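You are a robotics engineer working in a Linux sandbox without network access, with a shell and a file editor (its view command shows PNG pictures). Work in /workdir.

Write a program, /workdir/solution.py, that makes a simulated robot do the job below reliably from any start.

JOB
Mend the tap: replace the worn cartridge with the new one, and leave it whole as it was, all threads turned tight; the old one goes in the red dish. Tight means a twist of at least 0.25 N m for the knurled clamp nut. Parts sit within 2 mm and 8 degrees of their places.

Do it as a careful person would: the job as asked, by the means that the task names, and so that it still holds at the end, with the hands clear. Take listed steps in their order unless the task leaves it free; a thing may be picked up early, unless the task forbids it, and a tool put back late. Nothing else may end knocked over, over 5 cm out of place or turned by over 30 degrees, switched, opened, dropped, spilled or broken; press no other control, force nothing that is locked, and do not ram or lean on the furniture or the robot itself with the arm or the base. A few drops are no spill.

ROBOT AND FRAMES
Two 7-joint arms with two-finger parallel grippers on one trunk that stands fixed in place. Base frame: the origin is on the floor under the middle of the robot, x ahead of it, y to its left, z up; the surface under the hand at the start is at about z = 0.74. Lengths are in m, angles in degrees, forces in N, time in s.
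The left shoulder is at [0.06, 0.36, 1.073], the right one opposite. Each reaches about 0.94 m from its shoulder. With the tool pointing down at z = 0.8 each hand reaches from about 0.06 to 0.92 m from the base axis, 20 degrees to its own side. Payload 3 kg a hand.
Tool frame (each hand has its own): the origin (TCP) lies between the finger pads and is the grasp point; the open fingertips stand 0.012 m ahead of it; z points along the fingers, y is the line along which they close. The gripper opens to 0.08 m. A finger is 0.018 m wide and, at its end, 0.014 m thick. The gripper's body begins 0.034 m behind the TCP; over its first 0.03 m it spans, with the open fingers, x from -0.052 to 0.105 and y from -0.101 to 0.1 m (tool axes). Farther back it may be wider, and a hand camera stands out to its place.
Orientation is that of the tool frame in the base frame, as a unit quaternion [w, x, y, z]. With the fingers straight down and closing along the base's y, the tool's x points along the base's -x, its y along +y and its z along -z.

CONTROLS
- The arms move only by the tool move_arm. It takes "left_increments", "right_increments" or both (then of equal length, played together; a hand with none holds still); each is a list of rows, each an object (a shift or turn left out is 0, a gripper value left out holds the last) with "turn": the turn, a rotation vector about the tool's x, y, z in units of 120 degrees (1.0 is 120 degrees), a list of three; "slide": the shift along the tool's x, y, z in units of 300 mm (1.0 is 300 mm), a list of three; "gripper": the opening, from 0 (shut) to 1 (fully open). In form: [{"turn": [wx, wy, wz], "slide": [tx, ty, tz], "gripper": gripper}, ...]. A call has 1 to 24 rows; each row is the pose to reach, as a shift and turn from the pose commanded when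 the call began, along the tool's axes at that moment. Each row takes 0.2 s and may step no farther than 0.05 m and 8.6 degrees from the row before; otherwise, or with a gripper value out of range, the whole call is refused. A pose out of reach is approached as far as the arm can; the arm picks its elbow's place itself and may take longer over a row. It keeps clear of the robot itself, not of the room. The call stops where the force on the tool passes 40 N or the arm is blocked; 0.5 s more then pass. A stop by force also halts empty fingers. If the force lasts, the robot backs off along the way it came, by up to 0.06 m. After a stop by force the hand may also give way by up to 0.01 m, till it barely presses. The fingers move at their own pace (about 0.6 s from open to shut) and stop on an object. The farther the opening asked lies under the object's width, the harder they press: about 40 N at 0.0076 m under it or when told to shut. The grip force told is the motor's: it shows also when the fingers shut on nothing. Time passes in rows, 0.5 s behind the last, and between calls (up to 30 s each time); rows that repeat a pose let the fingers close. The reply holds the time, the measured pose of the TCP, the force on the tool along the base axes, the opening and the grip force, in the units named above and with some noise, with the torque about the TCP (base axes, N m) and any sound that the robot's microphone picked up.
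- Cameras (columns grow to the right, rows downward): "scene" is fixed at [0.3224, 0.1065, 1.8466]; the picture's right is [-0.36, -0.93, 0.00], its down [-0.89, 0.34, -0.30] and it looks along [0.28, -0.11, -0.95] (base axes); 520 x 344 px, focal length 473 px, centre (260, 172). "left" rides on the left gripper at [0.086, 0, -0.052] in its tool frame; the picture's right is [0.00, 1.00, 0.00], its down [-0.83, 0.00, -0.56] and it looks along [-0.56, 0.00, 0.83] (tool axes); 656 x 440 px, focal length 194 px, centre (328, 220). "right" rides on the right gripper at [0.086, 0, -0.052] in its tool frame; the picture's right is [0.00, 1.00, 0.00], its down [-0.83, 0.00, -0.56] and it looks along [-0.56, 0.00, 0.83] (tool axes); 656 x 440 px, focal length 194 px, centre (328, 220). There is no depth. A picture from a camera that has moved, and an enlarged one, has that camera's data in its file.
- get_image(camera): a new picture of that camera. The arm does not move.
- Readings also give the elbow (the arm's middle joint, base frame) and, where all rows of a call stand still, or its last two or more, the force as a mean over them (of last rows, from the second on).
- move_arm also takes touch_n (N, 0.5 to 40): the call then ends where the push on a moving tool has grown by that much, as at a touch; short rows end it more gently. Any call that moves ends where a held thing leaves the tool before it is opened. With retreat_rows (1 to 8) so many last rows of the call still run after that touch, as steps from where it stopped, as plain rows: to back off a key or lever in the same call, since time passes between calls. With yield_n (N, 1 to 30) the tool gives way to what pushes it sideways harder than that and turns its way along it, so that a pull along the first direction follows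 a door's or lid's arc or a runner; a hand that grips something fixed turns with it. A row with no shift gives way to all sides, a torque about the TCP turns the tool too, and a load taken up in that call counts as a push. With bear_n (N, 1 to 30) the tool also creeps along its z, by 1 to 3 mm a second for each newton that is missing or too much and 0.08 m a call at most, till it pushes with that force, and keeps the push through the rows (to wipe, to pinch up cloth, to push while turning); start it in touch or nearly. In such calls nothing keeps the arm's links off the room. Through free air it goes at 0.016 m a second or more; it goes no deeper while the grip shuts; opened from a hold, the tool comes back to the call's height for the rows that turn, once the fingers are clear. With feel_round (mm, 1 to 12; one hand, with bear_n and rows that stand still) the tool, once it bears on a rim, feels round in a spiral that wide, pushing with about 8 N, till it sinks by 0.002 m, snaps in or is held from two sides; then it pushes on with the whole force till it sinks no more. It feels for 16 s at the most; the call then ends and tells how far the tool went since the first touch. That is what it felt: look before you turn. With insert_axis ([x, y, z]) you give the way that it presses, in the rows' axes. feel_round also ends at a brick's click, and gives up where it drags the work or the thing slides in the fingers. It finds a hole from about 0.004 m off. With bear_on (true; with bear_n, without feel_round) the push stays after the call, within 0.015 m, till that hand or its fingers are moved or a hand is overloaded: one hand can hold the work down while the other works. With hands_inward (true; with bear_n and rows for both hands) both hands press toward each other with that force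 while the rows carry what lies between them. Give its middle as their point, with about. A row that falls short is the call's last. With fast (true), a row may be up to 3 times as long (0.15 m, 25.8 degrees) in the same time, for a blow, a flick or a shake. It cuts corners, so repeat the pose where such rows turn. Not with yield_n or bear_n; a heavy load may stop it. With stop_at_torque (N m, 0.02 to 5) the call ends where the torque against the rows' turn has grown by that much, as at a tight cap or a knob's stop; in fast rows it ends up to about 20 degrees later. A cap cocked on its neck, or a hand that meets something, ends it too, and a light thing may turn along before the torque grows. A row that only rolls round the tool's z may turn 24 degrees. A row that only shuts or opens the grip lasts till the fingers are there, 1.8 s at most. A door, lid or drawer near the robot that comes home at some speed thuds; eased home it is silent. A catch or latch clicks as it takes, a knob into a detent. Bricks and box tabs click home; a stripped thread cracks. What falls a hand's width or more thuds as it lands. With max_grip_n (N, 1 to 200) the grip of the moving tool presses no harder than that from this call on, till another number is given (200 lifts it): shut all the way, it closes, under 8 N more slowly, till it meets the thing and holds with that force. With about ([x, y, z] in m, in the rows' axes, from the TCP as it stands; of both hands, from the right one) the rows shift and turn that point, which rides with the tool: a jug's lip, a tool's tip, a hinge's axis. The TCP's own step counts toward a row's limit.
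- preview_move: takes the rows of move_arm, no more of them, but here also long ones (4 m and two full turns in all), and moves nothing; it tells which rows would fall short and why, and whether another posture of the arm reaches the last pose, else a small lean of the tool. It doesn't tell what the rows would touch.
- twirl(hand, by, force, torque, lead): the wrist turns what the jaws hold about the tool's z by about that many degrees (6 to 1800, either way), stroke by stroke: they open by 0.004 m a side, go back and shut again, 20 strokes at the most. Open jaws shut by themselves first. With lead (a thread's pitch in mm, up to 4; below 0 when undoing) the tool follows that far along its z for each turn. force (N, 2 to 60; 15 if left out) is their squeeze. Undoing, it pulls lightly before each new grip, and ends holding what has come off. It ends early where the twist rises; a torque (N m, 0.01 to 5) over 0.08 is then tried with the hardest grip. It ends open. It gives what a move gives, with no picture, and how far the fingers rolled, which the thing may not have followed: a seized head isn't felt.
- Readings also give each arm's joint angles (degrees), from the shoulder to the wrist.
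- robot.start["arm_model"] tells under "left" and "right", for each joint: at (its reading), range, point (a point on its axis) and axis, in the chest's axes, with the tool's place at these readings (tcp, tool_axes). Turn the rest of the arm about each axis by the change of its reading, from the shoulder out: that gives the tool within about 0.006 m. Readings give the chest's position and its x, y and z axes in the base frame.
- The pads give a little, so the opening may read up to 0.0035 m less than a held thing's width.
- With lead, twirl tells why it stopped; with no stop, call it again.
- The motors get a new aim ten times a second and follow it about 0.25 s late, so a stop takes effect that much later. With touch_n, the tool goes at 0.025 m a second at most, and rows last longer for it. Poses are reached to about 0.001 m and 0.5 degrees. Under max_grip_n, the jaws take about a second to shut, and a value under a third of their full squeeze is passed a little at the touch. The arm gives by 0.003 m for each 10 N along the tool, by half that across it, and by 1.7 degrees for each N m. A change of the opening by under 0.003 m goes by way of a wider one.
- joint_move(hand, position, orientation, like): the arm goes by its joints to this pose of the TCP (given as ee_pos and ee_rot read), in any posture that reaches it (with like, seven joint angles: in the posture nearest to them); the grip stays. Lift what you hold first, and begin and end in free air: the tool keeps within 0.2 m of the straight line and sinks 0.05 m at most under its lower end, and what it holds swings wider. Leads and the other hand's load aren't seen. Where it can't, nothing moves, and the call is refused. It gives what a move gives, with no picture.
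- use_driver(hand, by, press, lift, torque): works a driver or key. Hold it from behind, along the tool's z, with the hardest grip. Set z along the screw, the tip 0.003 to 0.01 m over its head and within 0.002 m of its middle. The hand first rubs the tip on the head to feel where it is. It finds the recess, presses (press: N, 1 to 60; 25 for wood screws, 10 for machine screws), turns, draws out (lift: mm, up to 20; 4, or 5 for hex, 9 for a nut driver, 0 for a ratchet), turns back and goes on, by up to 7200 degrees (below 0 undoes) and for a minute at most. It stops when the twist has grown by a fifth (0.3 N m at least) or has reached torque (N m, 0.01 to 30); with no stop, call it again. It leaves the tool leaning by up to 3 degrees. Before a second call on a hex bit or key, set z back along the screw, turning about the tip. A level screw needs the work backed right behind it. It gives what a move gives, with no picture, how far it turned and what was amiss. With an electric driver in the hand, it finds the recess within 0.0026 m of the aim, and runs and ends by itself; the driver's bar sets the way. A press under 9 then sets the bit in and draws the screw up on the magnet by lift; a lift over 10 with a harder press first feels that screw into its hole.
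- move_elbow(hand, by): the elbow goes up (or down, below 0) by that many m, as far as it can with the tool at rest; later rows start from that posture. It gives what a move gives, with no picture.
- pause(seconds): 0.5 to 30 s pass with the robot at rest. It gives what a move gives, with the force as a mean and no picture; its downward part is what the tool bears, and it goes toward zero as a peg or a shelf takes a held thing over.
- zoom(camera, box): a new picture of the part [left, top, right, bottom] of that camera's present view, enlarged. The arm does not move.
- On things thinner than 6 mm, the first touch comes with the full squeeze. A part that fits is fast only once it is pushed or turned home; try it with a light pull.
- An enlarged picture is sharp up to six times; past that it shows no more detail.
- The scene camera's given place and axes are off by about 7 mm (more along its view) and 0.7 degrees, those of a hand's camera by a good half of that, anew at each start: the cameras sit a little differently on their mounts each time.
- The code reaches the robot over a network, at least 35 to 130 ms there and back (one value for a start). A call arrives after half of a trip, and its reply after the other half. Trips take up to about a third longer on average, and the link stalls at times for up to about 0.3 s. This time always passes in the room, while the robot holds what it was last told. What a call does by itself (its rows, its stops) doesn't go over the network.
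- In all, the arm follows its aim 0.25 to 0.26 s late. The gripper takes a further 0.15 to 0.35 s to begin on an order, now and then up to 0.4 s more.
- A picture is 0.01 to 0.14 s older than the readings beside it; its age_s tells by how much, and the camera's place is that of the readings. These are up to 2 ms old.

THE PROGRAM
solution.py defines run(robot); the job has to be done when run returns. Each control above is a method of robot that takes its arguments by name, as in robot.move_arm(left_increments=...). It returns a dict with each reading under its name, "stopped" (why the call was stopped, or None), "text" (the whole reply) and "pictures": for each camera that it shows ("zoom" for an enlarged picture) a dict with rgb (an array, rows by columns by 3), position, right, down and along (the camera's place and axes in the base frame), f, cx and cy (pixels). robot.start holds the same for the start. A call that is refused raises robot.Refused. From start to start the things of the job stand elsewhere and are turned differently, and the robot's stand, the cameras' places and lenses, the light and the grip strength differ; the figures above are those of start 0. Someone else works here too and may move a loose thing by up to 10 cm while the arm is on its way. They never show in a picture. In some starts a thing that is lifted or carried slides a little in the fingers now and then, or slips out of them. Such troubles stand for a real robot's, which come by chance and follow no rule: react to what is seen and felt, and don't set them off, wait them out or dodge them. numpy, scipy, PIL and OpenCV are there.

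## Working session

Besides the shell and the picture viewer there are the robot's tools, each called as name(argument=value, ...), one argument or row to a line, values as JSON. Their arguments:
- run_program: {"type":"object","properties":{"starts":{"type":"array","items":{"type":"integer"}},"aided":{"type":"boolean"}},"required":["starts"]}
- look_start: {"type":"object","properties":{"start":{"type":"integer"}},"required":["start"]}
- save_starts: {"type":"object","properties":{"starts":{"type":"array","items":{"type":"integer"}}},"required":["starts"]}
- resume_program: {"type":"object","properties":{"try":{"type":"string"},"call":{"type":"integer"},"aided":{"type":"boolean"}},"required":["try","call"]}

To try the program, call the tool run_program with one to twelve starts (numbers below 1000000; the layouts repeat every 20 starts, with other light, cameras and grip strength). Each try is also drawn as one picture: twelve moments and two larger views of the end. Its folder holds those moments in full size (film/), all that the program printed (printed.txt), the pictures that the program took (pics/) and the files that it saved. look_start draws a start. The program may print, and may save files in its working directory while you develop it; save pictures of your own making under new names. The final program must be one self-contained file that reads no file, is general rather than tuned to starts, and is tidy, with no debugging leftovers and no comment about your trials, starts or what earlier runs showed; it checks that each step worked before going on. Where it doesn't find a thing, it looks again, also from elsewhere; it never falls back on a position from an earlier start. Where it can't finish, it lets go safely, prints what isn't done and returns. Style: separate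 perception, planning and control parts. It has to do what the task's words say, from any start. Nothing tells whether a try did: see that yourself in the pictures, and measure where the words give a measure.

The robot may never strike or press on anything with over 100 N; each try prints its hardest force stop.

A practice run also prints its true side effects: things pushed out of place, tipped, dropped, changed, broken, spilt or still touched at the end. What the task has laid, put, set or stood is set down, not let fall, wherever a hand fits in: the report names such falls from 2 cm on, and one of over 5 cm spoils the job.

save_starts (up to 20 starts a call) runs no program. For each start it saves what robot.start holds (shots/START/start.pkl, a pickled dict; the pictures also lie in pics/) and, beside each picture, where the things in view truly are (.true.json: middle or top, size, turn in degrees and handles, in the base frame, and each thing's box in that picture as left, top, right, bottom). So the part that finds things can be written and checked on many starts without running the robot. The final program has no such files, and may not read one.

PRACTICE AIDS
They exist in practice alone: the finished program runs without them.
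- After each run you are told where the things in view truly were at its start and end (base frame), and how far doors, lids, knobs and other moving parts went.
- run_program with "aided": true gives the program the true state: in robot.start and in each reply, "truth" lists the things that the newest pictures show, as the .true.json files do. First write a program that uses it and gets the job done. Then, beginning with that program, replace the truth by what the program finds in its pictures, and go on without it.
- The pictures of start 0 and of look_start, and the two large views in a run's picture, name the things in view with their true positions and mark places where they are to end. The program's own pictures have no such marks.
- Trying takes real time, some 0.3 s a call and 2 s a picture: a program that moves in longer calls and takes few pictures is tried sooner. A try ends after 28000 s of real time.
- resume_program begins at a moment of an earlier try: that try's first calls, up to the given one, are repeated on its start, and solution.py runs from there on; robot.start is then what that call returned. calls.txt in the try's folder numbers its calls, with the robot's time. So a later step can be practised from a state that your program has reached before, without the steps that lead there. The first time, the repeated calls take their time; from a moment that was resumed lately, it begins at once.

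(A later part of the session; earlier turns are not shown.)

```bash
cd /workdir; cat src/d_scene.py src/e_planning.py
```

```text
# ======================================================================================
# Perception: what is known of the things on the table
# ======================================================================================

CELL = 0.01
CELLS = np.stack(np.meshgrid(np.arange(0.25, 1.15, CELL), np.arange(-0.8, 0.8, CELL), indexing="ij"), axis=-1)
SEATED = 1.5 * MM


def cells_at(height):
    return np.dstack([CELLS, np.full(CELLS.shape[:2], height)])


def cell_of(points):
    return np.clip(np.round((points[..., :2] - CELLS[0, 0]) / CELL), 0, np.array(CELLS.shape[:2]) - 1).astype(int)


class Scene:
    """The last seen poses of the things, the parts that sit on the tap, and the rest of the table.

    lost tells, for a thing whose pose is not known, where to begin the search for it.
    snags lists the poses at which a hand has failed to take or to set down a part."""

    def __init__(self):
        self.height, self.walls = 0.74, (-0.5, 0.5)
        self.loose, self.mounted, self.lost = {}, [WORN, NUT, DOME, LEVER], {}
        self.top = np.ones(CELLS.shape[:2], bool)
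        self.bare = self.top.copy()
        self.clutter, self.snags = np.zeros((0, 3)), []

    def seat(self, part):
        return shifted(self.loose[TAP], part.seat * UP)

    def pose(self, thing):
        return self.seat(thing) if thing in self.mounted else self.loose.get(thing)

    def forget(self, thing):
        self.loose.pop(thing, None)
        self.mounted = [part for part in self.mounted if part is not thing]

    def lose(self, thing):
        self.lost[thing] = self.pose(thing)[:3, 3]
        self.forget(thing)

    def note(self, thing, pose):
        """Keep the pose, or that the thing is a part that sits on its seat."""
        self.forget(thing)
        if isinstance(thing, Part) and TAP in self.loose:
            offset = difference(pose, self.seat(thing))
            in_line = not thing.period or abs(wrap(offset[5], thing.period)) < 6
            if np.linalg.norm(offset[:3]) < 4 * MM and offset[2] < SEATED and tilt_of(pose) < 2.5 and in_line:
                self.mounted.append(thing)
                return
        self.loose[thing] = pose

    def others(self, *left_out):
        things = [*self.loose, *(self.mounted if TAP in self.loose else ())]
        return [(thing.model, self.pose(thing)) for thing in things if thing not in left_out]

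    def obstacles(self, *left_out):
        """Points on the known things."""
        return np.vstack([np.zeros((0, 3)), *(apply(pose, model.skin) for model, pose in self.others(*left_out))])

    def floor(self, point):
        """The height of what a thing would rest on at this point: the table, a pan or the tap's plate."""
        for thing, rise in ((TAP, 0.018), (DISH, 0.004), (TRAY, 0.004)):
            probe = [*point[:2], self.height + rise / 2]
            if thing in self.loose and thing.model.distance(apply(inverse(self.loose[thing]), probe)) < 0:
                return self.height + rise
        return self.height

    def on_tap(self, part):
        offset = self.pose(part)[:3, 3] - self.loose[TAP][:3, 3]
        return np.hypot(*offset[:2]) < 0.03 and offset[2] > 0.07

    def in_dish(self, part):
        corners = apply(inverse(self.loose[DISH]) @ self.pose(part), part.model.corners)
        return np.abs(corners[:, :2]).max() < DISH.model.size[0] / 2 and corners[:, 2].min() < 0.01

    def outline_table(self, views):
        """Find where the table's wood shows, how far the table extends, and the walls at its ends."""
        cells = cells_at(self.height)
        wood = np.array([view.sample(view.table_wood, cells) == 1 for view in views])
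        lit = np.array([view.sample(view.colours[1], cells) > -0.17 for view in views])
        rich = np.array([view.sample(view.colours[0].sum(axis=2), cells) > -0.07 for view in views])
        sure = ndimage.binary_opening((wood & lit & rich).any(axis=0), iterations=2)
        if sure.sum() * CELL ** 2 < 0.1:
            raise Trouble("the table is not seen")
        outline = cv2.convexHull(np.argwhere(sure.T).astype(np.int32))
        self.top = cv2.fillConvexPoly(np.zeros(sure.shape, np.uint8), outline, 1) > 0
        self.bare = wood.any(axis=0) & self.top
        depths = self.top.sum(axis=0)
        self.walls = CELLS[0, depths > depths.max() / 2, 1][[0, -1]]

    def carve_clutter(self, views):
        """Whatever else stands on the table reaches at most as high as no view shows wood behind it."""
        levels = np.stack([cells_at(self.height + rise) for rise in np.arange(0, 0.28, CELL)], axis=2)
        wood, strange = np.zeros(levels.shape[:3], bool), np.zeros(levels.shape[:2], bool)
        for view in views:
            seen = view.sample(view.table_wood, levels)
            known = view.screened(cells_at(self.height + 2 * MM), self.others())
            wood |= seen == 1
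            strange |= (seen[..., 0] == 0) & ~ndimage.binary_dilation(known, iterations=2)
        strange &= ndimage.binary_erosion(self.top, iterations=3) & ~wood[..., 0]
        standing = ndimage.binary_opening(strange, np.ones((4, 4)))
        self.clutter = levels[np.logical_and.accumulate(~wood, axis=2) & standing[..., None]]

    def hints(self, view, thing, tint, area):
        """The places in the area where the picture suggests the thing, the likeliest first."""
        points, known = cells_at(self.height + 0.015), self.others(thing)
        likeness = view.likeness(tint) if tint else view.apart_from(known, self.clutter).likeness(None)
        open_to_view = area & ndimage.binary_erosion(self.top) & ~view.screened(points, known)
        interest = np.nan_to_num(view.sample(likeness, points)) * open_to_view
        interest[tuple(cell_of(self.clutter).T)] = 0
        size = thing.model.size[:2].min()
        interest = ndimage.gaussian_filter(interest, size / 3 / CELL)
        while interest.max() > 0.002:
            place = CELLS[np.unravel_index(interest.argmax(), interest.shape)]
            interest[np.abs(CELLS - place).max(axis=2) < 0.04 + size / 3] = 0
            yield np.r_[place, self.floor(place)]

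    def fit_around(self, views, thing, place, reach, fallen):
        """The best fit of the thing as it might rest near the place."""
        others = self.others(thing)
        views = [view.apart_from(others) for view in views]
        guesses = [shifted(rest, place) for rest in resting_poses(thing, fallen)]
        freedom = (0.01, 0.01, 0, 0, 0, 6 if thing.period or fallen else 0)
        seen = locate(views, thing.model, guesses, (reach, reach, 0), freedom, others, slack=4, keep=6)
        step = self.floor(apply(seen.pose, thing.model.middle)) - place[2]
        if step:
            ray = seen.pose[:3, 3] - np.mean([view.eye for view in views], axis=0)
            seen = refine(views, thing.model, shifted(seen.pose, ray * step / ray[2]), freedom, others)
        return seen

    def fit_again(self, views, thing, reach, turn):
        """The fit of the thing close to its known pose. A standing cartridge looks much alike after any turn."""
        pose, others = self.pose(thing), self.others(thing)
        turns = range(-90, 90, 10) if thing.model is CARTRIDGE and tilt_of(pose) < 10 else range(-turn, turn + 1, 2)
        guesses = [nudged(pose, [0, 0, 0, 0, 0, yaw]) for yaw in turns]
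        return locate(views, thing.model, guesses, (reach, reach, 0), (4 * MM, 4 * MM, 0, 0, 0, 5), others, keep=6)

    def fit_on_tap(self, views, part, turns):
        """The fit of the part on its seat or stuck above it, turned by one of the turns."""
        guesses = [nudged(self.seat(part), [0, 0, part.draw / 2, 0, 0, turn]) for turn in turns]
        freedom = (0.8 * MM, 0.8 * MM, 5 * MM, 1, 1, 5 if part.period else 0)
        others = self.others(part)
        seen = locate(views, part.model, guesses, (MM, MM, part.draw / 2 + 3 * MM), freedom, others)
        return discounted(views, part.model, seen, others)

    def fit_askew(self, views, part, seen, guesses):
        """The sighting, or a pose near one of the guesses if that fits the views clearly better."""
        freedom, others = (5 * MM, 5 * MM, 5 * MM, 8, 8, 8), self.others(part)
        askew = locate(views, part.model, guesses, (0.014,) * 3, freedom, others, slack=6, keep=6)
        askew = discounted(views, part.model, askew, others)
        return askew if askew.score > seen.score + 0.04 else seen

    def fit_caught(self, views, part):
        """The fit of a part that may have come down on the tap in any way; a cartridge may lie across its mouth."""
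        seen, seat = self.fit_on_tap(views, part, range(0, part.period or 1, 10)), self.seat(part)
        uprights = [seen.pose, shifted(seat, part.draw / 3 * UP)]
        seen = self.fit_askew(views, part, seen, [pose for upright in uprights for pose in leaning(part, upright)])
        if part.model is CARTRIDGE and seen.score < CLEAR:
            mouth = shifted(seat, 0.04 * UP)
            seen = self.fit_askew(views, part, seen, tilted(mouth, mouth[:3, 3], (42, 55, 68, 81), 15))
        return seen


# ======================================================================================
# Planning: which hand takes a part how, and where it sets it down
# ======================================================================================

SIDES = {"left": 1, "right": -1}
OTHER = {"left": "right", "right": "left"}
ARM_LENGTH = 0.705
WRIST_RANGE = 145
TRAVEL_HEIGHT = 0.225
ROOM = 0.02


def shoulder(side):
    return np.array([0.06, 0.36 * SIDES[side], 1.073])


def easy_yaw(side, position):
    """The hand's yaw at this position with its wrist in the middle of its range."""
    x, y, _ = position - shoulder(side)
    return np.degrees(np.arctan2(y, x)) - 45 * SIDES[side]


def easy_pose(side, position):
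    return tool_pose(position, easy_yaw(side, position))


def stretch(side, tool):
    """How much of its length the arm needs to bring its wrist joint to where this pose wants it."""
    x, y, z = apply(inverse(backed(tool, 0.21)), shoulder(side))
    return np.hypot(np.hypot(x, y) - 0.088, z) / ARM_LENGTH


def within_reach(side, tool):
    """The pose, drawn towards the shoulder as far as is needed."""
    inward = (shoulder(side) - tool[:3, 3]) * [1, 1, 0]
    poses = (shifted(tool, share * inward) for share in np.arange(0, 1, 0.005))
    return next((pose for pose in poses if stretch(side, pose) <= 1), tool)


def strain(side, tool):
    """How awkward the pose is for the arm; infinite where it cannot get there."""
    length = stretch(side, tool)
    wrist = abs(wrap(tool_angles(tool)[0] - easy_yaw(side, tool[:3, 3]))) / WRIST_RANGE
    return np.inf if max(length, wrist) > 1 else length ** 4 + 0.5 * wrist ** 2


def natural_joints(arm, side, tool):
    """The joint angles that reach the pose with the elbow straight up, clear of the walls; None if there are none."""
    home = frame(arm["tcp"])
    home[:3, :3] = np.transpose(arm["tool_axes"])
    goal = shifted(tool, arm["point"][0] - shoulder(side))

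    def miss(free):
        pose = home
        for point, axis, turn in reversed([*zip(arm["point"], arm["axis"], np.insert(free, 2, 0) - arm["at"])]):
            pose = swung(pose, point, turn * np.array(axis))
        return difference(pose, goal) / [MM, MM, MM, 0.3, 0.3, 0.3]

    yaw = easy_yaw(side, tool[:3, 3])
    wrist = np.clip(SIDES[side] * wrap(tool_angles(tool)[0] - yaw), -WRIST_RANGE, WRIST_RANGE) - 45
    guess = [-SIDES[side] * yaw - 45, 15, 110, 0, 60, wrist]
    found = least_squares(miss, guess, bounds=np.delete(arm["range"], 2, axis=0).T + [[4], [-4]], max_nfev=25)
    return np.insert(found.x, 2, 0) if found.cost < 1 else None


@dataclass(frozen=True, eq=False)
class Grip:
    """A way to take a part, and the pose in which the part can be set down from it."""

    pose: np.ndarray  # the hand in the part's frame
    width: float  # of the part between the fingers
    opening: float  # of the fingers as they come
    rest: np.ndarray

    def passes(self, part):
        """Whether the fingers are clear of the rest of the part as they close."""
        return gripper(self.width + 4 * MM).distance(apply(inverse(self.pose), part.model.skin)).min() > 0


def is_plain(hold):
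    """Whether the hand holds the part from straight above its top, as fitting it needs."""
    return tilt_of(hold) > 172


def top_grips(part, leans=(0,)):
    """Grips from above the part's top, each with its cost."""
    for spin, lean in itertools.product(range(0, 360, 15), leans):
        pose = backed(frame(part.grip * UP, spin, pitch=180 + lean), 4 * MM if lean else 0)
        grip = Grip(pose, part.width, min(part.width + 0.03, 0.08), frame())
        if grip.passes(part):
            yield abs(wrap(spin, 180)) / 90 * {0: 0, 180: 0.3, 360: 1}[part.period] + (3 if lean else 0), grip


def fallen_grips(part, pose):
    """Grips on a part that lies on its side or its head, each with its cost; best if the other hand can take over."""
    floor, rest = apply(pose, part.model.corners)[:, 2].min(), levelled(part, pose)
    for (point, width, across), spin, lean in itertools.product(part.spots, range(0, 360, 15), (0, -25, 25)):
        closing = pose[:3, :3] @ (heading(spin) if across is None else np.multiply(across, 1 - spin / 90))
        if abs(closing[2]) < 0.26 and (across is None or spin % 180 == 0):
            tool = tool_pose(apply(pose, point), np.degrees(np.arctan2(closing[1], closing[0])) - 90)
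            tool = at_height(tool @ frame(pitch=lean), max(tool[2, 3], floor + (0.0165 if lean else 0.0145)))
            grip = Grip(inverse(pose) @ tool, width, min(width + 0.018, 0.08), rest)
            if grip.passes(part):
                passing = min((cost for cost, _ in second_grips(part, grip)), default=6)
                yield 5 * abs(closing[2]) + abs(lean) / 25 + passing, grip


def second_grips(part, held):
    """Grips for the other hand on a part that is held already, with costs for coming close to the first hand."""
    first = gripper(held.opening)
    for cost, grip in top_grips(part):
        ways = [inverse(backed(grip.pose, back)) @ backed(held.pose, away)
                for back, away in ((0, 0), (0.025, 0), (0, 0.025))]
        second = gripper(grip.opening)
        gap = min(second.distance(np.vstack([apply(way, first.skin) for way in ways])).min(),
                  first.distance(np.vstack([apply(inverse(way), second.skin) for way in ways])).min())
        if gap > 3 * MM:
            yield cost + 3 * max(0, 1 - gap / 0.015), grip


def clearances(model, poses, points):
    """The gap between the points and each of the model's solids at the worst of these poses, up to ROOM."""
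    near = points[flat_distance(points, poses[0][:3, 3]) < 0.2]
    local = np.vstack([apply(inverse(pose), near) for pose in poses])
    return np.array([solid.distance(local).min(initial=ROOM) for solid in model.solids])


def crowding(scene, model, poses, obstacles):
    """The cost of too little room for the model. Clutter is known only by its bounds, so it forbids nothing."""
    known, unknown = (clearances(model, poses, points) for points in (obstacles, scene.clutter))
    return 6 * np.sum((1 - np.minimum(known, unknown) / ROOM) ** 2) if known.min() > 1.5 * MM else np.inf


def wall_gap(scene, points):
    return np.minimum(points[..., 1] - scene.walls[0], scene.walls[1] - points[..., 1])


def is_alike(tool, other):
    """Whether the fingers are at much the same places in both poses."""
    apart = inverse(other) @ tool
    return np.linalg.norm(apart[:3, 3]) < 0.012 and tilt_of(apart) < 12 and abs(wrap(yaw_of(apart), 180)) < 25


def hand_cost(scene, side, tool, opening, obstacles):
    """The cost of having the open hand come down to this pose."""
    hand = gripper(opening)
    cost, corners = strain(side, tool), apply(tool, hand.corners)
    gap = wall_gap(scene, corners).min()
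    if np.isinf(cost) or corners[:, 2].min() < scene.height - MM or gap < 0:
        return np.inf
    cost += 6 * max(0, 1 - gap / 0.06) ** 2 + 4 * sum(is_alike(tool, snag) for snag in scene.snags)
    way = [tool, backed(tool, 0.02), *(shifted(backed(tool, 0.04), rise * UP) for rise in (0, 0.04))]
    return cost + crowding(scene, hand, way, obstacles)


def seatings(scene, part, side, hold):
    """The hand's poses that put the held part on its seat, each with its cost."""
    for turn in range(0, 360, part.period or 15):
        tool = scene.seat(part) @ frame(yaw=turn) @ inverse(hold)
        yield strain(side, tool), tool


def cheapest(options, what):
    cost, *choice = min(options, key=lambda option: option[0], default=(np.inf,))
    if np.isinf(cost):
        raise Trouble(f"no hand can {what}")
    return choice


def plan_grip(scene, part, sides, onward):
    """The hand and its grip on the part; onward(side, hold) tells whether the hand could go on from there."""
    pose, obstacles = scene.pose(part), scene.obstacles(part)
    if tilt_of(pose) > 45:
        grips = fallen_grips(part, pose)
    elif scene.on_tap(part):
        grips, obstacles = top_grips(part), scene.obstacles(part, TAP, *scene.mounted)
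    else:
        grips = top_grips(part, leans=(0, -20, 20))
    options = []
    for (cost, grip), side in itertools.product(grips, sides):
        cost += hand_cost(scene, side, pose @ grip.pose, grip.opening, obstacles)
        if np.isfinite(cost) and clearances(gripper(grip.width), [pose @ grip.pose], obstacles).min() > 1.5 * MM:
            options.append((cost + (0 if onward(side, inverse(grip.pose)) else 3), side, grip))
    return cheapest(options, f"get hold of the {part.name}")


def plan_seating(scene, part, side, hold):
    return cheapest(seatings(scene, part, side, hold), f"bring the {part.name} to the tap")[0]


def plan_setting(scene, part, side, hold, grip, places):
    """The pose in which to set the held part down at the best of the places, given with their costs."""
    obstacles, options = scene.obstacles(part), []
    for (cost, place), yaw in itertools.product(places, range(0, 360, 20)):
        pose = frame(place, yaw) @ grip.rest
        cost += hand_cost(scene, side, pose @ inverse(hold), grip.opening, obstacles)
        if np.isfinite(cost):
            overhang = not scene.top[tuple(cell_of(apply(pose, part.model.corners)).T)].all()
            options.append((cost + crowding(scene, part.model, [pose], obstacles) + 3 * overhang, pose))
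    return cheapest(options, f"set the {part.name} down")[0]


def parking_places(scene, part, sides, near):
    """The best few places on bare table that these hands reach: roomy, and away from tall things, edges and walls."""
    obstacles = np.vstack([scene.obstacles(part), scene.clutter])
    low, tall = scene.bare.copy(), np.ones_like(scene.bare)
    low[tuple(cell_of(obstacles).T)] = False
    tall[tuple(cell_of(obstacles[obstacles[:, 2] > scene.height + 0.04]).T)] = False
    room, headroom, inland = (ndimage.distance_transform_edt(np.pad(free, 1))[1:-1, 1:-1] * CELL
                              for free in (low, tall, scene.top))
    wants = [(12, 0.08 - room), (6, 0.16 - headroom), (8, 0.13 - inland), (8, 0.22 - wall_gap(scene, CELLS)),
             *((10, flat_distance(CELLS, shoulder(side)) - 0.67) for side in sides)]
    costs = flat_distance(CELLS, near) + sum(weight * np.maximum(lack, 0) for weight, lack in wants)
    costs[room < 0.045] = np.inf
    for _ in range(4):
        best = np.unravel_index(costs.argmin(), costs.shape)
        yield costs[best] * 3, np.r_[CELLS[best], scene.height]
        costs[flat_distance(CELLS, CELLS[best]) < 0.04] = np.inf


def plan_handover(scene, arms, part, side, hold, held):
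    """The holding hand's pose, leaning towards the other hand above the table, and the other hand's grip.

    None if the hands would be in each other's way."""
    middle = np.array([0.52, 0, scene.height + 0.33])
    options = []
    for cost, grip in second_grips(part, replace(held, pose=inverse(hold))):
        between = hold @ grip.pose
        lean = (-SIDES[side] * tilt_of(between) / 2, 0)
        for yaw in range(0, 360, 15):
            tool = tool_pose(middle, yaw, lean)
            mirrored = (tool @ between)[:3, 2] @ (tool[:3, 2] * [1, -1, 1])
            options.append((cost + strain(side, tool) + strain(OTHER[side], tool @ between) + 10 * (1 - mirrored),
                            tool, grip))
    for cost, tool, grip in sorted(options, key=lambda option: option[0])[:12]:
        poses = ((side, tool), (OTHER[side], tool @ hold @ grip.pose))
        if cost < 10 and all(natural_joints(arms[arm], arm, pose) is not None for arm, pose in poses):
            return tool, grip
    return None


def plan_route(scene, side, start, goal):
    """The poses that lead up, over the things on the table and to above the goal."""
    way = np.linspace(start[:3, 3], goal[:3, 3], 12)
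    passed = scene.clutter[flat_distance(scene.clutter[:, None], way).min(axis=1) < 0.07]
    height = max(scene.height + TRAVEL_HEIGHT, passed[:, 2].max(initial=0) + 0.07)
    rise = [at_height(start, height)] if start[2, 3] < height - 0.005 else []
    return [within_reach(side, pose) for pose in (*rise, at_height(goal, max(height, goal[2, 3])))]


def calibration_poses(side, tap):
    """Poses that show the tap from all round, some leaning and some off to a side."""
    for turn, lean, ahead, aside in ((-110, 0, 0.04, 0.05), (-50, -24, 0.02, 0), (15, 20, -0.06, 0),
                                     (70, 0, -0.04, -0.05), (125, -22, 0, 0.03)):
        yaw = easy_yaw(side, tap[:3, 3]) + turn
        position = tap[:3, 3] + ahead * heading(yaw) + aside * heading(yaw + 90) + 0.265 * UP
        yield within_reach(side, tool_pose(position, yaw, lean * heading(yaw - 90)[:2]))


def vantages(scene, side, place):
    """Poses that show a place from three sides, past whatever the hand holds."""
    for turn, aside in ((0, 0.08), (110, -0.08), (-110, 0.08)):
        yaw = easy_yaw(side, place) + turn
        position = np.r_[place[:2], scene.height + 0.29] + aside * heading(yaw + 90)
        position[:2] = np.clip(position[:2], [0.42, scene.walls[0] + 0.16], [np.inf, scene.walls[1] - 0.16])
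        yield within_reach(side, tool_pose(position, yaw))


def nearest_side(place):
    return min(SIDES, key=lambda side: flat_distance(place, shoulder(side)))


def lookout(side, turn=0):
    return tool_pose((0.52, 0.25 * SIDES[side], 1.15), turn)


def lookouts(scene, side, place):
    """Hands, poses and areas for a search: round the place if one is given, then everywhere."""
    for pose in vantages(scene, side, place) if place is not None else ():
        yield side, pose, flat_distance(CELLS, place) < 0.25
    for turn, looker in itertools.product((0, 50, -50), (side, OTHER[side])):
        yield looker, lookout(looker, turn), scene.top


def rest_pose(side):
    return tool_pose((0.5, 0.35 * SIDES[side], 1.3), 0)
```

```bash
cd /workdir; cat src/f_control.py src/g_scout.py
```

```text
# ======================================================================================
# Control: the arms, their fingers and their cameras
# ======================================================================================


class Link:
    """The robot's controls, its latest readings and what it has heard."""

    def __init__(self, robot):
        self.robot, self.readings, self.sounds = robot, dict(robot.start), ""
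        self.arms = robot.start["arm_model"]

    def call(self, control, **arguments):
        try:
            reply = getattr(self.robot, control)(**arguments)
        except self.robot.Refused as refusal:
            raise Refusal(f"the robot refused {control} ({refusal})") from refusal
        self.readings.update(reply)
        self.sounds += reply.get("heard") or ""
        return reply


class Hand:
    """One arm. Its rows count from the pose last commanded, which aim keeps track of.

    While it holds a part, grip is how that was taken and hold is the part's pose in the tool frame."""

    def __init__(self, link, scene, side):
        self.link, self.scene, self.side, self.mount = link, scene, side, MOUNT
        self.partner = self.part = self.grip = self.hold = None
        self.resync()

    def read(self, name):
        return self.link.readings[f"{self.side}_{name}"]

    @property
    def pose(self):
        pose = frame(self.read("ee_pos"))
        pose[:3, :3] = Rotation.from_quat(np.roll(self.read("ee_rot"), -1)).as_matrix()
        return pose

    @property
    def width(self):
        return self.read("gripper_width")

    def distance(self, pose):
        return np.linalg.norm(self.pose[:3, 3] - pose[:3, 3])

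    def resync(self):
        self.aim, self.doubt = self.pose, 1.0

    def check_hold(self, reply):
        if self.part and ("left the tool" in (reply["stopped"] or "") or self.width < self.grip.width - 0.006):
            part, self.scene.lost[self.part] = self.part, self.pose[:3, 3]
            self.release()
            raise Trouble(f"the {part.name} slipped out of the fingers")

    def play(self, poses, opening=None, **options):
        """Run through the poses in one call."""
        rows = []
        for pose in poses:
            step = difference(inverse(self.aim) @ pose, np.eye(4))
            rows.append({"slide": list(step[:3] / 0.3), "turn": list(step[3:] / 120)})
            if opening is not None:
                rows[-1]["gripper"] = opening / 0.08
        reply = self.link.call("move_arm", **{f"{self.side}_increments": rows}, **options)
        self.doubt += (4 * np.linalg.norm(poses[-1][:3, 3] - self.aim[:3, 3])) ** 2
        self.aim = poses[-1]
        if reply["stopped"] or "bear_n" in options or self.distance(self.aim) > 0.008:
            self.resync()
        self.check_hold(reply)
        return reply

    def move(self, goal, step=0.045, **options):
        """Go straight to the goal and ease in; tells whether a touch ended the move."""
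        yaw, lean = tool_angles(goal)
        middle = easy_yaw(self.side, goal[:3, 3])
        end = np.r_[goal[:3, 3], middle + wrap(yaw - middle), lean]
        while True:
            yaw, lean = tool_angles(self.aim)
            by_joint = easy_yaw(self.side, self.aim[:3, 3]) + SIDES[self.side] * (45 + self.read("joint angles")[6])
            start = np.r_[self.aim[:3, 3], by_joint + wrap(yaw - by_joint), lean]
            if flat_distance(end, start) < 0.1 and abs(wrap(end[3] - start[3])) < 30:
                end[3] = start[3] + wrap(end[3] - start[3])
            change = end - start
            length = max(np.linalg.norm(change[:3]), np.linalg.norm(change[3:]) * step / 7.5, 1e-6)
            count = int(np.ceil(length / step))
            shares = [row / count for row in range(1, min(count, 19) + 1)]
            if count <= 19:
                easing = [1 - rest / length for rest in (0.02, 0.008, 0.002) if rest < 0.7 * length / count]
                shares[-1:] = [*easing, 1, 1]
            poses = [tool_pose(row[:3], row[3], row[4:]) for row in start + np.outer(shares, change)]
            reply = self.play(poses, **options)
            if reply["stopped"] and "touch_n" in options:
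                return True
            if reply["stopped"] or self.distance(poses[-1]) > 0.015:
                raise Trouble(f"the {self.side} arm did not get to its goal")
            if count <= 19:
                self.correct_aim(length)
                return False

    def correct_aim(self, length):
        """Readings are noisy and sums of rows drift: after a free move, weigh one against the other."""
        if length > 0.0015 and np.linalg.norm(self.read("wrist_force")) < 2.5:
            gain = (self.doubt + 0.01) / (self.doubt + 1.01)
            self.aim, self.doubt = nudged(self.aim, gain * difference(self.pose, self.aim)), gain

    def swing(self, goal):
        """Go by the joints, in free air, to the goal in the arm's natural posture."""
        joints = natural_joints(self.link.arms[self.side], self.side, goal)
        if joints is None:
            raise Refusal(f"the {self.side} arm has no good posture for its goal")
        orientation = np.roll(Rotation.from_matrix(goal[:3, :3]).as_quat(), 1)
        reply = self.link.call("joint_move", hand=self.side, position=goal[:3, 3].tolist(),
                               orientation=orientation.tolist(), like=joints.tolist())
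        self.resync()
        self.check_hold(reply)
        if self.distance(goal) > 0.01:
            raise Trouble(f"the {self.side} arm did not get to its goal")

    def straighten(self):
        """Take back the swing that the elbow gathers as the hand goes about, if this pose allows it."""
        if abs(self.read("joint angles")[2]) > 15:
            with contextlib.suppress(Refusal):
                self.swing(self.aim)

    def go_over(self, goal):
        for pose in plan_route(self.scene, self.side, self.aim, goal):
            if np.linalg.norm(difference(pose, self.aim) / [MM, MM, MM, 1, 1, 1]) > 3:
                self.move(pose)
                self.straighten()

    def rise(self):
        self.go_over(self.aim)

    def rest(self):
        self.go_over(rest_pose(self.side))

    def travel(self, goal):
        """Go to above the goal, with the other hand out of the way."""
        self.partner.rest()
        self.go_over(goal)

    def approach(self, goal, **options):
        """Come to the goal from above, unless it is close by."""
        if self.distance(goal) > 0.025:
            self.travel(goal)
        self.move(goal, **options)

    def feel_to(self, goal):
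        """Go slowly to a goal that lies close to other things."""
        if self.move(goal, step=0.005, touch_n=4) and self.distance(goal) > 0.004:
            raise Trouble(f"the {self.side} hand met something on its way")

    def set_fingers(self, opening):
        self.link.call("move_arm", **{f"{self.side}_increments": [{"gripper": max(opening, 0) / 0.08}]})

    def grasp(self, part, grip, hold):
        """Close no further than a firm grip needs, so that the fingers catch nothing else if the part slips."""
        self.set_fingers(grip.width - 0.009)
        if abs(self.width - grip.width) > 0.004:
            self.set_fingers(grip.opening)
            raise Trouble(f"the fingers did not close on the {part.name}")
        self.part, self.grip, self.hold = part, grip, shifted(hold, [0, -(hold @ grip.pose)[1, 3], 0])

    def lift(self, part, grip, hold, height, force):
        """Grasp the part and raise it; tells whether it came with less than this force, and lets go if not."""
        self.grasp(part, grip, hold)
        if self.move(shifted(self.aim, height * UP), step=0.004, touch_n=force):
            self.release()
        return self.part is part

    def release(self):
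        self.part = None
        self.set_fingers(self.grip.opening)

    def feel_in(self):
        """Press gently and feel round till what is held sinks into its place."""
        self.play([self.aim] * 3, bear_n=8, feel_round=3)

    def twirl(self, **arguments):
        """Turn what lies between the fingers; tells why that ended, if it ended early."""
        reply = self.link.call("twirl", hand=self.side, force=20, **arguments)
        self.resync()
        return reply["stopped"] or ""

    def look(self, point=None, size=None):
        """A picture of the hand's camera: whole, or enlarged to show so many m around the point."""
        if point is None:
            picture = self.link.call("get_image", camera=self.side)["pictures"][self.side]
        else:
            whole = self.link.robot.start["pictures"][self.side]
            limits = np.array(whole["rgb"].shape[1::-1], float)
            x, y, depth = apply(inverse(self.pose @ self.mount), point)
            scale = whole["f"] / max(depth, 0.02)
            half = limits / 2 * np.clip(scale * size / limits[1], 1 / 6, 1)
            middle = np.clip([whole["cx"] + scale * x, whole["cy"] + scale * y], half, limits - half)
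            box = [*map(float, middle - half), *map(float, middle + half)]
            picture = self.link.call("zoom", camera=self.side, box=box)["pictures"]["zoom"]
        load = [(self.part.model, self.hold)] if self.part else []
        return View(picture, self.pose, self.mount, [(gripper(self.width), np.eye(4)), *load])

    def closeup(self, thing, pose, margin=0.03):
        return self.look(apply(pose, thing.model.middle), 0.8 * np.linalg.norm(thing.model.size) + margin)


# ======================================================================================
# Looking: taking the cameras to where they show what the job needs to know
# ======================================================================================


class Scout:
    """Finds and checks things with the hands' cameras, and keeps the scene up to date."""

    def __init__(self, hands, scene):
        self.hands, self.scene = hands, scene

    def survey(self):
        scene = self.scene
        self.overviews()
        self.search(TAP, "right")
        for side in ("right", "left"):
            self.calibrate_camera(self.hands[side])
        views = self.overviews()
        self.search(DISH, "right")
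        with contextlib.suppress(Trouble):
            self.search(TRAY, "left")
        self.search(NEW, "right")
        scene.carve_clutter(views)

    def overviews(self):
        views = []
        for hand in self.hands.values():
            hand.travel(lookout(hand.side))
            views.append(hand.look())
        self.scene.outline_table(views)
        return views

    def calibrate_camera(self, hand):
        scene, guess = self.scene, self.scene.pose(TAP)
        views = self.views_from(hand, calibration_poses(hand.side, guess), TAP, guess, 0)
        mount, seen = calibrate(views, guess, [(part.model, part.seat) for part in scene.mounted])
        if seen.score < FAINT:
            raise Trouble("the views of the tap do not agree")
        hand.mount, scene.loose[TAP], scene.height = mount, seen.pose, seen.pose[2, 3]

    @staticmethod
    def views_from(hand, stations, thing, pose, margin):
        views = []
        for station in stations:
            hand.travel(station)
            views.append(hand.closeup(thing, pose, margin))
        return views

    def views_round(self, hand, thing, pose):
        return self.views_from(hand, vantages(self.scene, hand.side, pose[:3, 3]), thing, pose, 0.06)

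    def inspect(self, hand, thing):
        """See that the thing is where it is thought to be, and note its exact pose. In doubt the hand goes round it."""
        scene, pose = self.scene, self.scene.pose(thing)
        seen = scene.fit_again([hand.closeup(thing, pose)], thing, reach=0.012, turn=6)
        if seen.score < CLEAR:
            seen = scene.fit_again(self.views_round(hand, thing, pose), thing, reach=0.025, turn=20)
        if seen.score < FAINT:
            scene.lose(thing)
            raise Trouble(f"the {thing.name} is not where it was")
        scene.note(thing, seen.pose)

    @staticmethod
    def measure_hold(hand):
        """Note where the part sits in the fingers; tells whether that could be seen."""
        seen = fit_held(hand.closeup(hand.part, hand.pose @ hand.hold), hand.part, hand.hold)
        if seen.score > FAINT:
            hand.hold = seen.pose
        return seen.score > FAINT

    @staticmethod
    def locate_offered(taker):
        """The pose of the part that the other hand holds out to this one."""
        giver = taker.partner
        part, guess, others = giver.part, giver.pose @ giver.hold, [(gripper(giver.width), giver.pose)]
        spins = range(-45, 45, 5) if part.model is CARTRIDGE else (0,)
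        guesses = [guess @ frame(yaw=spin) for spin in spins]
        freedom = (2 * MM, 2 * MM, 2 * MM, 2, 2, 2)
        seen = locate([taker.closeup(part, guess)], part.model, guesses, (4 * MM,) * 3, freedom, others, keep=6)
        return seen.pose if seen.score > FAINT else guess

    def check_seat(self, hand, part):
        """Tell whether the part that the hand has just let go sits on its seat."""
        scene, seat = self.scene, self.scene.seat(part)
        seen = scene.fit_on_tap([hand.closeup(part, shifted(seat, 0.01 * UP), 0.05)], part, (-4, 0, 4))
        if seen.score > CLEAR:
            scene.note(part, seen.pose)
        if part not in scene.mounted:
            self.look_on_tap(hand, part)
        return part in scene.mounted

    def look_on_tap(self, hand, part):
        """Look from all round whether the part is on the tap, and note how it sits there."""
        scene = self.scene
        scene.forget(part)
        views = self.views_round(hand, part, shifted(scene.seat(part), part.draw / 2 * UP))
        self.inspect(hand, TAP)
        seen = scene.fit_caught(views, part)
        rise = apply(seen.pose, part.model.middle)[2] - apply(scene.seat(part), part.model.middle)[2]
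        if seen.score > FAIR and rise > -2.5 * MM:
            scene.note(part, seen.pose)

    def visit(self, thing):
        """Look at the thing from above, and search for it if it is not where it was."""
        self.find(thing)
        place = self.scene.pose(thing)[:3, 3]
        hand = self.hands[nearest_side(place)]
        hand.travel(easy_pose(hand.side, place))
        with contextlib.suppress(Trouble):
            self.inspect(hand, thing)
        self.find(thing)

    def review(self, place):
        """Look again at the things round a place, since any of them may have been moved."""
        for thing in [thing for thing, pose in self.scene.loose.items() if flat_distance(pose[:3, 3], place) < 0.25]:
            with contextlib.suppress(Trouble):
                self.visit(thing)

    def find(self, *things):
        """Search for those of the things whose pose is not known."""
        scene = self.scene
        for thing in things:
            if scene.pose(thing) is None:
                place = scene.lost[thing]
                side = nearest_side(place)
                if isinstance(thing, Part) and flat_distance(place, scene.pose(TAP)[:3, 3]) < 0.1:
                    self.look_on_tap(self.hands[side], thing)
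                if scene.pose(thing) is None:
                    self.search(thing, side, place)

    def search(self, thing, side, place=None):
        """Look for the thing from one station after another. A part that was lost at a place may have fallen."""
        fallen = isinstance(thing, Part) and place is not None
        for looker, station, area in lookouts(self.scene, side, place):
            self.hands[looker].travel(station)
            for seen in self.candidates(self.hands[looker], thing, area, fallen):
                if fallen or seen.score < (FAIR if thing is TAP else CLEAR):
                    seen = self.look_closer(thing, seen.pose, fallen)
                if seen.score > FAIR:
                    self.scene.note(thing, seen.pose)
                    return
        raise Trouble(f"the {thing.name} is not found")

    def candidates(self, hand, thing, area, fallen):
        """The best fits in enlarged pictures of the places that the whole picture hints at."""
        view, found = hand.look(), []
        reach = 0.035 + thing.model.size[:2].min() / 3
        tints = dict.fromkeys([thing.tint, None] if isinstance(thing, Part) else [thing.tint])
        for place in itertools.chain(*(itertools.islice(self.scene.hints(view, thing, t, area), 6) for t in tints)):
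            closeup = hand.look(place + thing.model.middle[2] * UP, 2 * reach + thing.model.size.max())
            found.append(self.scene.fit_around([closeup], thing, place, reach, fallen))
            if found[-1].score > CLEAR:
                break
        return sorted((seen for seen in found if seen.score > HINT), key=lambda seen: -seen.score)[:2]

    def look_closer(self, thing, pose, fallen):
        scene, middle = self.scene, apply(pose, thing.model.middle)
        views = self.views_round(self.hands[nearest_side(middle)], thing, pose)
        seen = scene.fit_around(views, thing, np.r_[middle[:2], scene.floor(middle)], 0.025, fallen)
        return scene.fit_askew(views, thing, seen, leaning(thing, seen.pose)) if fallen else seen
```

```bash
cd /workdir; cat src/h_job.py; cat dev/tail.py; cat dev/lg.sh; cat dev/sum.py
```

```text
# ======================================================================================
# The job
# ======================================================================================

ATTEMPTS = 7
THREAD_HELD, THREAD_START = 4.5 * MM, 8.5 * MM
TORQUE = 0.33


class Job:
    """Each step starts from what is known of the scene, so that it can be begun anew after a mishap."""

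    def __init__(self, robot):
        self.link, self.scene = Link(robot), Scene()
        self.hands = {side: Hand(self.link, self.scene, side) for side in SIDES}
        for side, hand in self.hands.items():
            hand.partner = self.hands[OTHER[side]]
        self.scout = Scout(self.hands, self.scene)

    def steps(self):
        yield "look the table over", self.scout.survey
        for part in (LEVER, DOME, NUT):
            yield f"take the {part.name} off", functools.partial(self.put_aside, part)
        yield "put the worn cartridge in the red dish", self.discard
        for part in (NEW, NUT, DOME, LEVER):
            yield f"fit the {part.name}", functools.partial(self.fit, part)
        yield "see that the worn cartridge is still in the dish", self.confirm_discarded
        yield "clear the hands", self.withdraw

    # ---- taking and setting down

    def holder(self):
        return next((hand for hand in self.hands.values() if hand.part), None)

    @contextlib.contextmanager
    def wary(self, tool):
        """If what the hand does at this pose fails, shun the pose and look what stands round it."""
        try:
            yield
        except Trouble:
            self.scene.snags.append(tool)
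            self.scout.review(tool[:3, 3])
            raise

    def take(self, part, onward=lambda side, hold: True):
        """The hand that holds the part so that onward(side, hold) agrees; it is set down in between if need be."""
        for _ in range(4):
            hand = self.holder() or self.pick(part, onward)
            if onward(hand.side, hand.hold):
                return hand
            self.park(self.hand_over(hand) if tilt_of(hand.grip.rest) > 0 else hand, SIDES)
        raise Trouble(f"the {part.name} cannot be held as is needed")

    def reach_for(self, part, onward):
        """Bring a hand to just above the part, looking at it on the way; returns the hand and its grip."""
        scene, scout = self.scene, self.scout
        scout.find(TAP, part)
        side, grip = plan_grip(scene, part, SIDES, onward)
        hand = self.hands[side]
        hand.travel(backed(scene.pose(part) @ grip.pose, 0.04))
        scout.inspect(hand, TAP if part in scene.mounted else part)
        _, grip = plan_grip(scene, part, [side], onward)
        hand.approach(backed(scene.pose(part) @ grip.pose, 0.04), opening=grip.opening)
        if not scene.on_tap(part):
            scout.inspect(hand, part)
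            hand.approach(backed(scene.pose(part) @ grip.pose, 0.04))
        return hand, grip

    def pick(self, part, onward):
        """Grip the part and lift it clear; returns the hand."""
        scene = self.scene
        hand, grip = self.reach_for(part, onward)
        pose, on_tap = scene.pose(part), scene.on_tap(part)
        scene.lose(part)
        with self.wary(pose @ grip.pose):
            hand.feel_to(pose @ grip.pose)
            hold, rise = inverse(hand.pose) @ pose, part.draw if on_tap else 0.02
            if part is NUT and on_tap:
                threaded = pose[2, 3] < scene.seat(NUT)[2, 3] + THREAD_HELD
                if threaded or not hand.lift(part, grip, hold, rise, force=6):
                    self.unscrew(hand)
            if not (hand.part or hand.lift(part, grip, hold, rise, force=15)):
                raise Trouble("it does not come free")
        hand.rise()
        return hand

    def hand_over(self, giver):
        """Let the other hand take the held part from above its top, if it can; returns the hand that then has it."""
        taker, part = giver.partner, giver.part
        giver.travel(lookout(giver.side))
        self.scout.measure_hold(giver)
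        plan = plan_handover(self.scene, self.link.arms, part, giver.side, giver.hold, giver.grip)
        if plan is None:
            return giver
        tool, grip = plan
        try:
            giver.swing(tool)
            taker.swing(backed(tool @ giver.hold @ grip.pose, 0.09))
            taker.move(backed(tool @ giver.hold @ grip.pose, 0.04), opening=grip.opening)
            pose = self.scout.locate_offered(taker)
            taker.feel_to(pose @ grip.pose)
            taker.grasp(part, grip, inverse(taker.pose) @ pose)
            giver.release()
        finally:
            for hand in (taker, giver) if giver.part else (giver, taker):
                hand.move(backed(hand.aim, 0.06))
            for hand in (giver, taker):
                hand.swing(lookout(hand.side))
        return taker

    def set_down(self, hand, pose):
        """Lower the held part till it rests at the pose, let go, and look that it stays."""
        part = hand.part
        hand.approach(shifted(pose @ inverse(hand.hold), 0.04 * UP))
        self.scout.measure_hold(hand)
        tool = pose @ inverse(hand.hold)
        with self.wary(tool):
            hand.feel_to(shifted(tool, 0.01 * UP))
            touched = hand.move(shifted(tool, -0.008 * UP), step=0.002, touch_n=3)
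            if not touched or hand.pose[2, 3] > tool[2, 3] + 0.006:
                raise Trouble("it did not come to rest where it was to be set down")
        self.scene.note(part, pose)
        hand.release()
        hand.rise()
        self.scout.inspect(hand, part)

    def park(self, hand, sides):
        """Set the held part down on the table where the hands of these sides reach it."""
        places = parking_places(self.scene, hand.part, sides, self.scene.loose.get(TAP, hand.pose)[:3, 3])
        self.set_down(hand, plan_setting(self.scene, hand.part, hand.side, hand.hold, hand.grip, places))

    def put_aside(self, part):
        hand = self.take(part)
        self.park(hand, [hand.side])

    def discard(self):
        scene, scout = self.scene, self.scout
        scout.find(TAP, DISH)
        hand = self.take(WORN, lambda side, hold: stretch(side, easy_pose(side, scene.pose(DISH)[:3, 3])) <= 1)
        hand.travel(easy_pose(hand.side, scene.pose(DISH)[:3, 3]))
        scout.inspect(hand, DISH)
        middle = scene.pose(DISH)[:3, 3] + 4 * MM * UP
        self.set_down(hand, plan_setting(scene, WORN, hand.side, hand.hold, hand.grip, [(0, middle)]))
        scout.inspect(hand, DISH)
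        if not scene.in_dish(WORN):
            raise Trouble("the worn cartridge is not in the dish")

    def confirm_discarded(self):
        if not self.holder():
            for thing in (DISH, WORN):
                self.scout.visit(thing)
        if self.holder() or not self.scene.in_dish(WORN):
            self.discard()

    # ---- work at the tap

    def fit(self, part):
        scene = self.scene

        def can_seat(side, hold):
            return is_plain(hold) and any(np.isfinite(cost) for cost, _ in seatings(scene, part, side, hold))

        self.scout.find(TAP)
        hand = self.take(part, can_seat)
        if not (self.seat(hand) or self.seat(hand)):
            self.park(hand, [hand.side])
            raise Trouble("it does not go onto its seat")
        scene.lost[part] = hand.pose[:3, 3]
        hand.release()
        tight = part is not NUT or self.screw_on(hand)
        if not self.scout.check_seat(hand, part):
            raise Trouble("it is not seen on its seat")
        if not tight:
            raise Trouble("it does not get tight")
        hand.rise()

    def seat(self, hand):
        """Bring the held part onto its seat, or the nut onto its thread; tells whether it got there."""
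        scene, part = self.scene, hand.part
        hand.travel(plan_seating(scene, part, hand.side, hand.hold))
        self.scout.inspect(hand, TAP)
        for _ in range(3):
            hold = hand.hold
            hand.approach(shifted(plan_seating(scene, part, hand.side, hold), (part.draw + 0.006) * UP))
            if not self.scout.measure_hold(hand):
                return False
            change = difference(hand.hold, hold)
            if max(abs(change[:2])) < 0.8 * MM and max(abs(change[3:])) < 1.5:
                break
        tool = plan_seating(scene, part, hand.side, hand.hold)
        self.link.sounds = ""

        def arrived():
            low = hand.pose[2, 3] - tool[2, 3] < (THREAD_START if part is NUT else 2 * MM)
            return low and (part is not LEVER or "snap" in self.link.sounds)

        hand.move(shifted(tool, -0.006 * UP), step=0.003, touch_n=4)
        for _ in range(2):
            if not arrived():
                hand.feel_in()
        return arrived()

    def face_nut(self, hand, rise):
        """Put the open fingers squarely round the nut, with the wrist in the middle of its range."""
        position = self.scene.seat(NUT)[:3, 3] + (NUT.grip + rise) * UP
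        hand.move(easy_pose(hand.side, position), opening=hand.grip.opening)

    @staticmethod
    def unscrew(hand):
        reason = next(filter(None, (hand.twirl(by=-1500, lead=-2) for _ in range(4))), "")
        if "come off" not in reason:
            hand.set_fingers(0.08)
            raise Trouble("the nut does not come off its thread")

    def screw_on(self, hand):
        """Run the nut down and tighten it, somewhat over what is asked; tells whether the twist rose that far."""
        self.face_nut(hand, 5 * MM)
        hand.twirl(by=800, lead=2)
        for _ in range(4):
            self.face_nut(hand, MM)
            if "torque asked" in hand.twirl(by=360, lead=2, torque=TORQUE):
                return True
        return False

    # ---- ending

    def withdraw(self):
        for hand in sorted(self.hands.values(), key=lambda hand: hand.pose[2, 3]):
            hand.rest()

    def let_go(self, hand):
        """Lower the held part straight down till it rests on something, and open the fingers."""
        hand.move(at_height(hand.aim, self.scene.height), step=0.005, touch_n=3)
        hand.release()

    def give_up(self):
        """Set down what is held and clear the hands, as far as that goes."""
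        for action in (lambda hand: self.park(hand, [hand.side]), self.let_go):
            if self.holder():
                attempt("set the held part down", lambda: self.holder() and action(self.holder()), 2)
        attempt("clear the hands", self.withdraw, 2)


def attempt(name, step, count):
    """Try the step up to so many times; tells whether it worked."""
    for _ in range(count):
        try:
            step()
            return True
        except (Trouble, ValueError) as trouble:
            print(f"Trying to {name}: {trouble}.")
    return False


def run(robot):
    job = Job(robot)
    steps = list(job.steps())
    for index, (name, step) in enumerate(steps):
        if not attempt(name, step, ATTEMPTS):
            job.give_up()
            print("Not done: " + "; ".join(name for name, _ in steps[index:]) + ".")
            return
    print("The tap is mended.")


# ---- dev logging
import pickle as _pk, time as _tm, traceback as _tb, sys as _sys
np.set_printoptions(precision=4,suppress=True,linewidth=170)
_F=open('log.txt','w'); _print=print; _PATH=[]
def print(*a,**k):
    _print(*a,file=_F,flush=True)
    if not str(a[0]).startswith((' ','#')): _print(f'[{_N[0]}]',*a)
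_LOG=[]; _N=[0]; _J=[None]; _TRUTH={}
_NAMES={LEVER:'tap lever',DOME:'chrome dome cover',NUT:'knurled clamp nut',WORN:'worn cartridge',NEW:'new cartridge',TAP:'mixer tap',DISH:'red dish',TRAY:'grey parts tray'}
_call=Link.call
def _c(self,control,**k):
    _N[0]+=1; r=_call(self,control,**k)
    for t in r.get('truth') or []: _TRUTH[t['name']]=t
    if 'left_elbow' in r: _PATH.append(dict(call=_N[0],control=control,**{k:r[k] for k in r if k.startswith(('left_','right_'))}))
    if control=='twirl' or 'blocked' in (r.get('stopped') or ''): print('      >>',r['text'][r['text'].find('chest axes'):][-400:].replace('\n',' | '))
    st=r.get('stopped'); side=k.get('hand') or k.get('camera') or ('left' if 'left_increments' in k else 'right'); fn=_sys._getframe(1).f_code.co_name
    if control=='joint_move' or r.get('heard') or (st and 'as much as' not in st) or control=='twirl' or 'bear_n' in k or 'stop_at_torque' in k or 'touch_n' in k or fn=='set_fingers':
        print(f"      #{_N[0]} t={r['t']:.0f} {side[0]} {control if control!='move_arm' else fn} {[x for x in k if 'incr' not in x]} p={r[side+'_ee_pos']} F={r[side+'_wrist_force']} Tz={r[side+'_ft_torque'][2]} w={r[side+'_gripper_width']} g={r[side+'_grasp_force']} {r.get('heard') or ''} {(st or '')[:110]} {r.get('fingers rolled','')} {r[side+'_joint angles'] if control in ('joint_move','twirl') else ''}")
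    return r
Link.call=_c
def _wrap(owner,name):
    f=getattr(owner,name) if owner else globals()[name]
    def g(*a,**k):
        t0=_tm.time(); r=f(*a,**k)
        th=next(x for x in a if isinstance(x,Thing)); v=a[0] if name=='fit_held' else a[1][0]; nv=1 if name=='fit_held' else len(a[1])
        pose=v.tool@r.pose if name=='fit_held' else r.pose; extra=''
        if name=='fit_held': d=difference(r.pose,a[2]); extra=f'change {(d[:3]*1000).round(1)} {d[3:].round(1)} hold {(r.pose[:3,3]*1000).round(1)}'
        if name=='fit_on_tap': extra=f'gap {(difference(r.pose,a[0].seat(th))[:3]*1000).round(1)}'
        t=_TRUTH.get(_NAMES[th])
        if t: extra+=f" err {((apply(pose,th.model.middle)-t['centre'])*1000).round(1)} tyaw {t['yaw']} ttilt {t['tilt']}"
        print(f"   #{_N[0]} {name}{nv} {th.name} s={r.score:.2f} p={pose[:3,3]} yaw={yaw_of(pose):.1f} tilt={tilt_of(pose):.1f} {extra} ({_tm.time()-t0:.1f}s)")
        [e.update(kind=name,thing=th.name,pose=pose,score=r.score) for e in _LOG[-nv:]]
        return r
    setattr(owner,name,g) if owner else globals().__setitem__(name,g)
for _n in [n for n in dir(Scene) if n.startswith('fit_') and n!='fit_caught']: _wrap(Scene,_n)
_wrap(None,'fit_held')
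_look=Hand.look
def _l(self,*a,**k):
    v=_look(self,*a,**k); S=_J[0].scene
    _LOG.append(dict(call=_N[0],side=self.side,jpg=cv2.imencode('.png',v.rgb.astype(np.uint8))[1],f=v.f,c=v.centre+.5,tool=v.tool,mount=v.mount,width=self.width,truth=dict(_TRUTH),
        loose={t.name:p for t,p in S.loose.items()},mounted=[t.name for t in S.mounted],held=(self.part.name,self.hold) if self.part else None,height=S.height))
    return v
Hand.look=_l
_cal=calibrate
def calibrate(*a):
    m,s=_cal(*a); print(f'   calibrate s={s.score:.2f} mount',(difference(m,MOUNT)*[1e3,1e3,1e3,1,1,1]).round(2),'tap',s.pose[:3,3],round(yaw_of(s.pose),2)); return m,s
def _trace(name):
    f=getattr(Job,name)
    def g(self,*a,**k):
        print(f"#{_N[0]} t={self.link.readings['t']:.0f} {name}",[x.name for x in a if isinstance(x,Thing)],[x.side for x in a if isinstance(x,Hand)]); return f(self,*a,**k)
    setattr(Job,name,g)
for _n in ('pick','park','discard','fit','seat','hand_over','withdraw'): _trace(_n)
_init=Job.__init__
def _i(self,robot): _J[0]=self; _init(self,robot)
Job.__init__=_i
_run=run
def run(robot):
    try: _run(robot)
    except Exception: _tb.print_exc(file=_sys.stdout)
    finally:
        S=_J[0].scene; _pk.dump(dict(path=_PATH,log=_LOG,top=S.top,bare=S.bare,clutter=S.clutter),open('log.pkl','wb'))
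#!/bin/bash
# lg.sh run from to  (call numbers)
d=$(ls -d /workdir/runs/$1* | head -1); f=$d/log.txt; [ -f $f ] || f=$d/printed.txt
awk -v a=${2:-0} -v b=${3:-99999} '{ if (match($0,/#[0-9]+/)) n=substr($0,RSTART+1,RLENGTH-1)+0; if (n>=a && n<=b) print }' $f | sed 's/; the commanded pose.*//; s/stopped in row \([0-9]*\) ([a-z]* hand): the force on the tool changed by as much as was asked/TOUCH\1/; s/ ttilt 0//; s/ tilt=0.0//; s/ ([0-9.]*s)$//; s/  */ /g' | cut -c1-${4:-190}
import sys,re,glob
import numpy as np
for d in sorted(glob.glob('/workdir/runs/'+sys.argv[1]+'*'),key=lambda s:int(s.split('start')[-1])):
    try: L=open(d+'/log.txt').read().split('\n')
    except OSError: continue
    def ty(l): return float(re.search(r'tyaw (\S+)',l).group(1)) if 'tyaw' in l else np.nan
    a=b=None; tw=[]; tap=[]
    for l in L:
        if 'fit_held' in l and 'clamp nut' in l: a=ty(l); tw=[]
        if 'fit_on_tap' in l and 'clamp nut' in l: b=ty(l)
        if ' twirl ' in l and '>>' not in l: tw.append(re.search(r'(\S+) \[[^\[]*$',l).group(1)+('*' if 'asked' in l else ''))
        if 'fit_again' in l and ' tap s' in l: tap.append(ty(l))
    g=max(float(x) for x in re.findall(r' g=(\S+)',' '.join(L)))
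    sc={}
    for l in L:
        m=re.search(r'(fit_again|fit_held|fit_on_tap)1 (\w+).* s=(\S+)',l)
        if m: sc.setdefault(m[1][4:],[]).append((float(m[3]),m[2]))
    print(d.split('/')[-1],'past',None if a is None or b is None else (a-b)%360,tw,'tap',tap[-1]-tap[0],'g',g,{k:min(v) for k,v in sc.items()},'3v',sum('fit_again3' in l or 'fit_on_tap3' in l for l in L),'feel',sum('feel_round' in l for l in L),[l[:60] for l in L if 'leant' in l or 'blocked' in l or 'thud' in l or 'crack' in l][:3])
```

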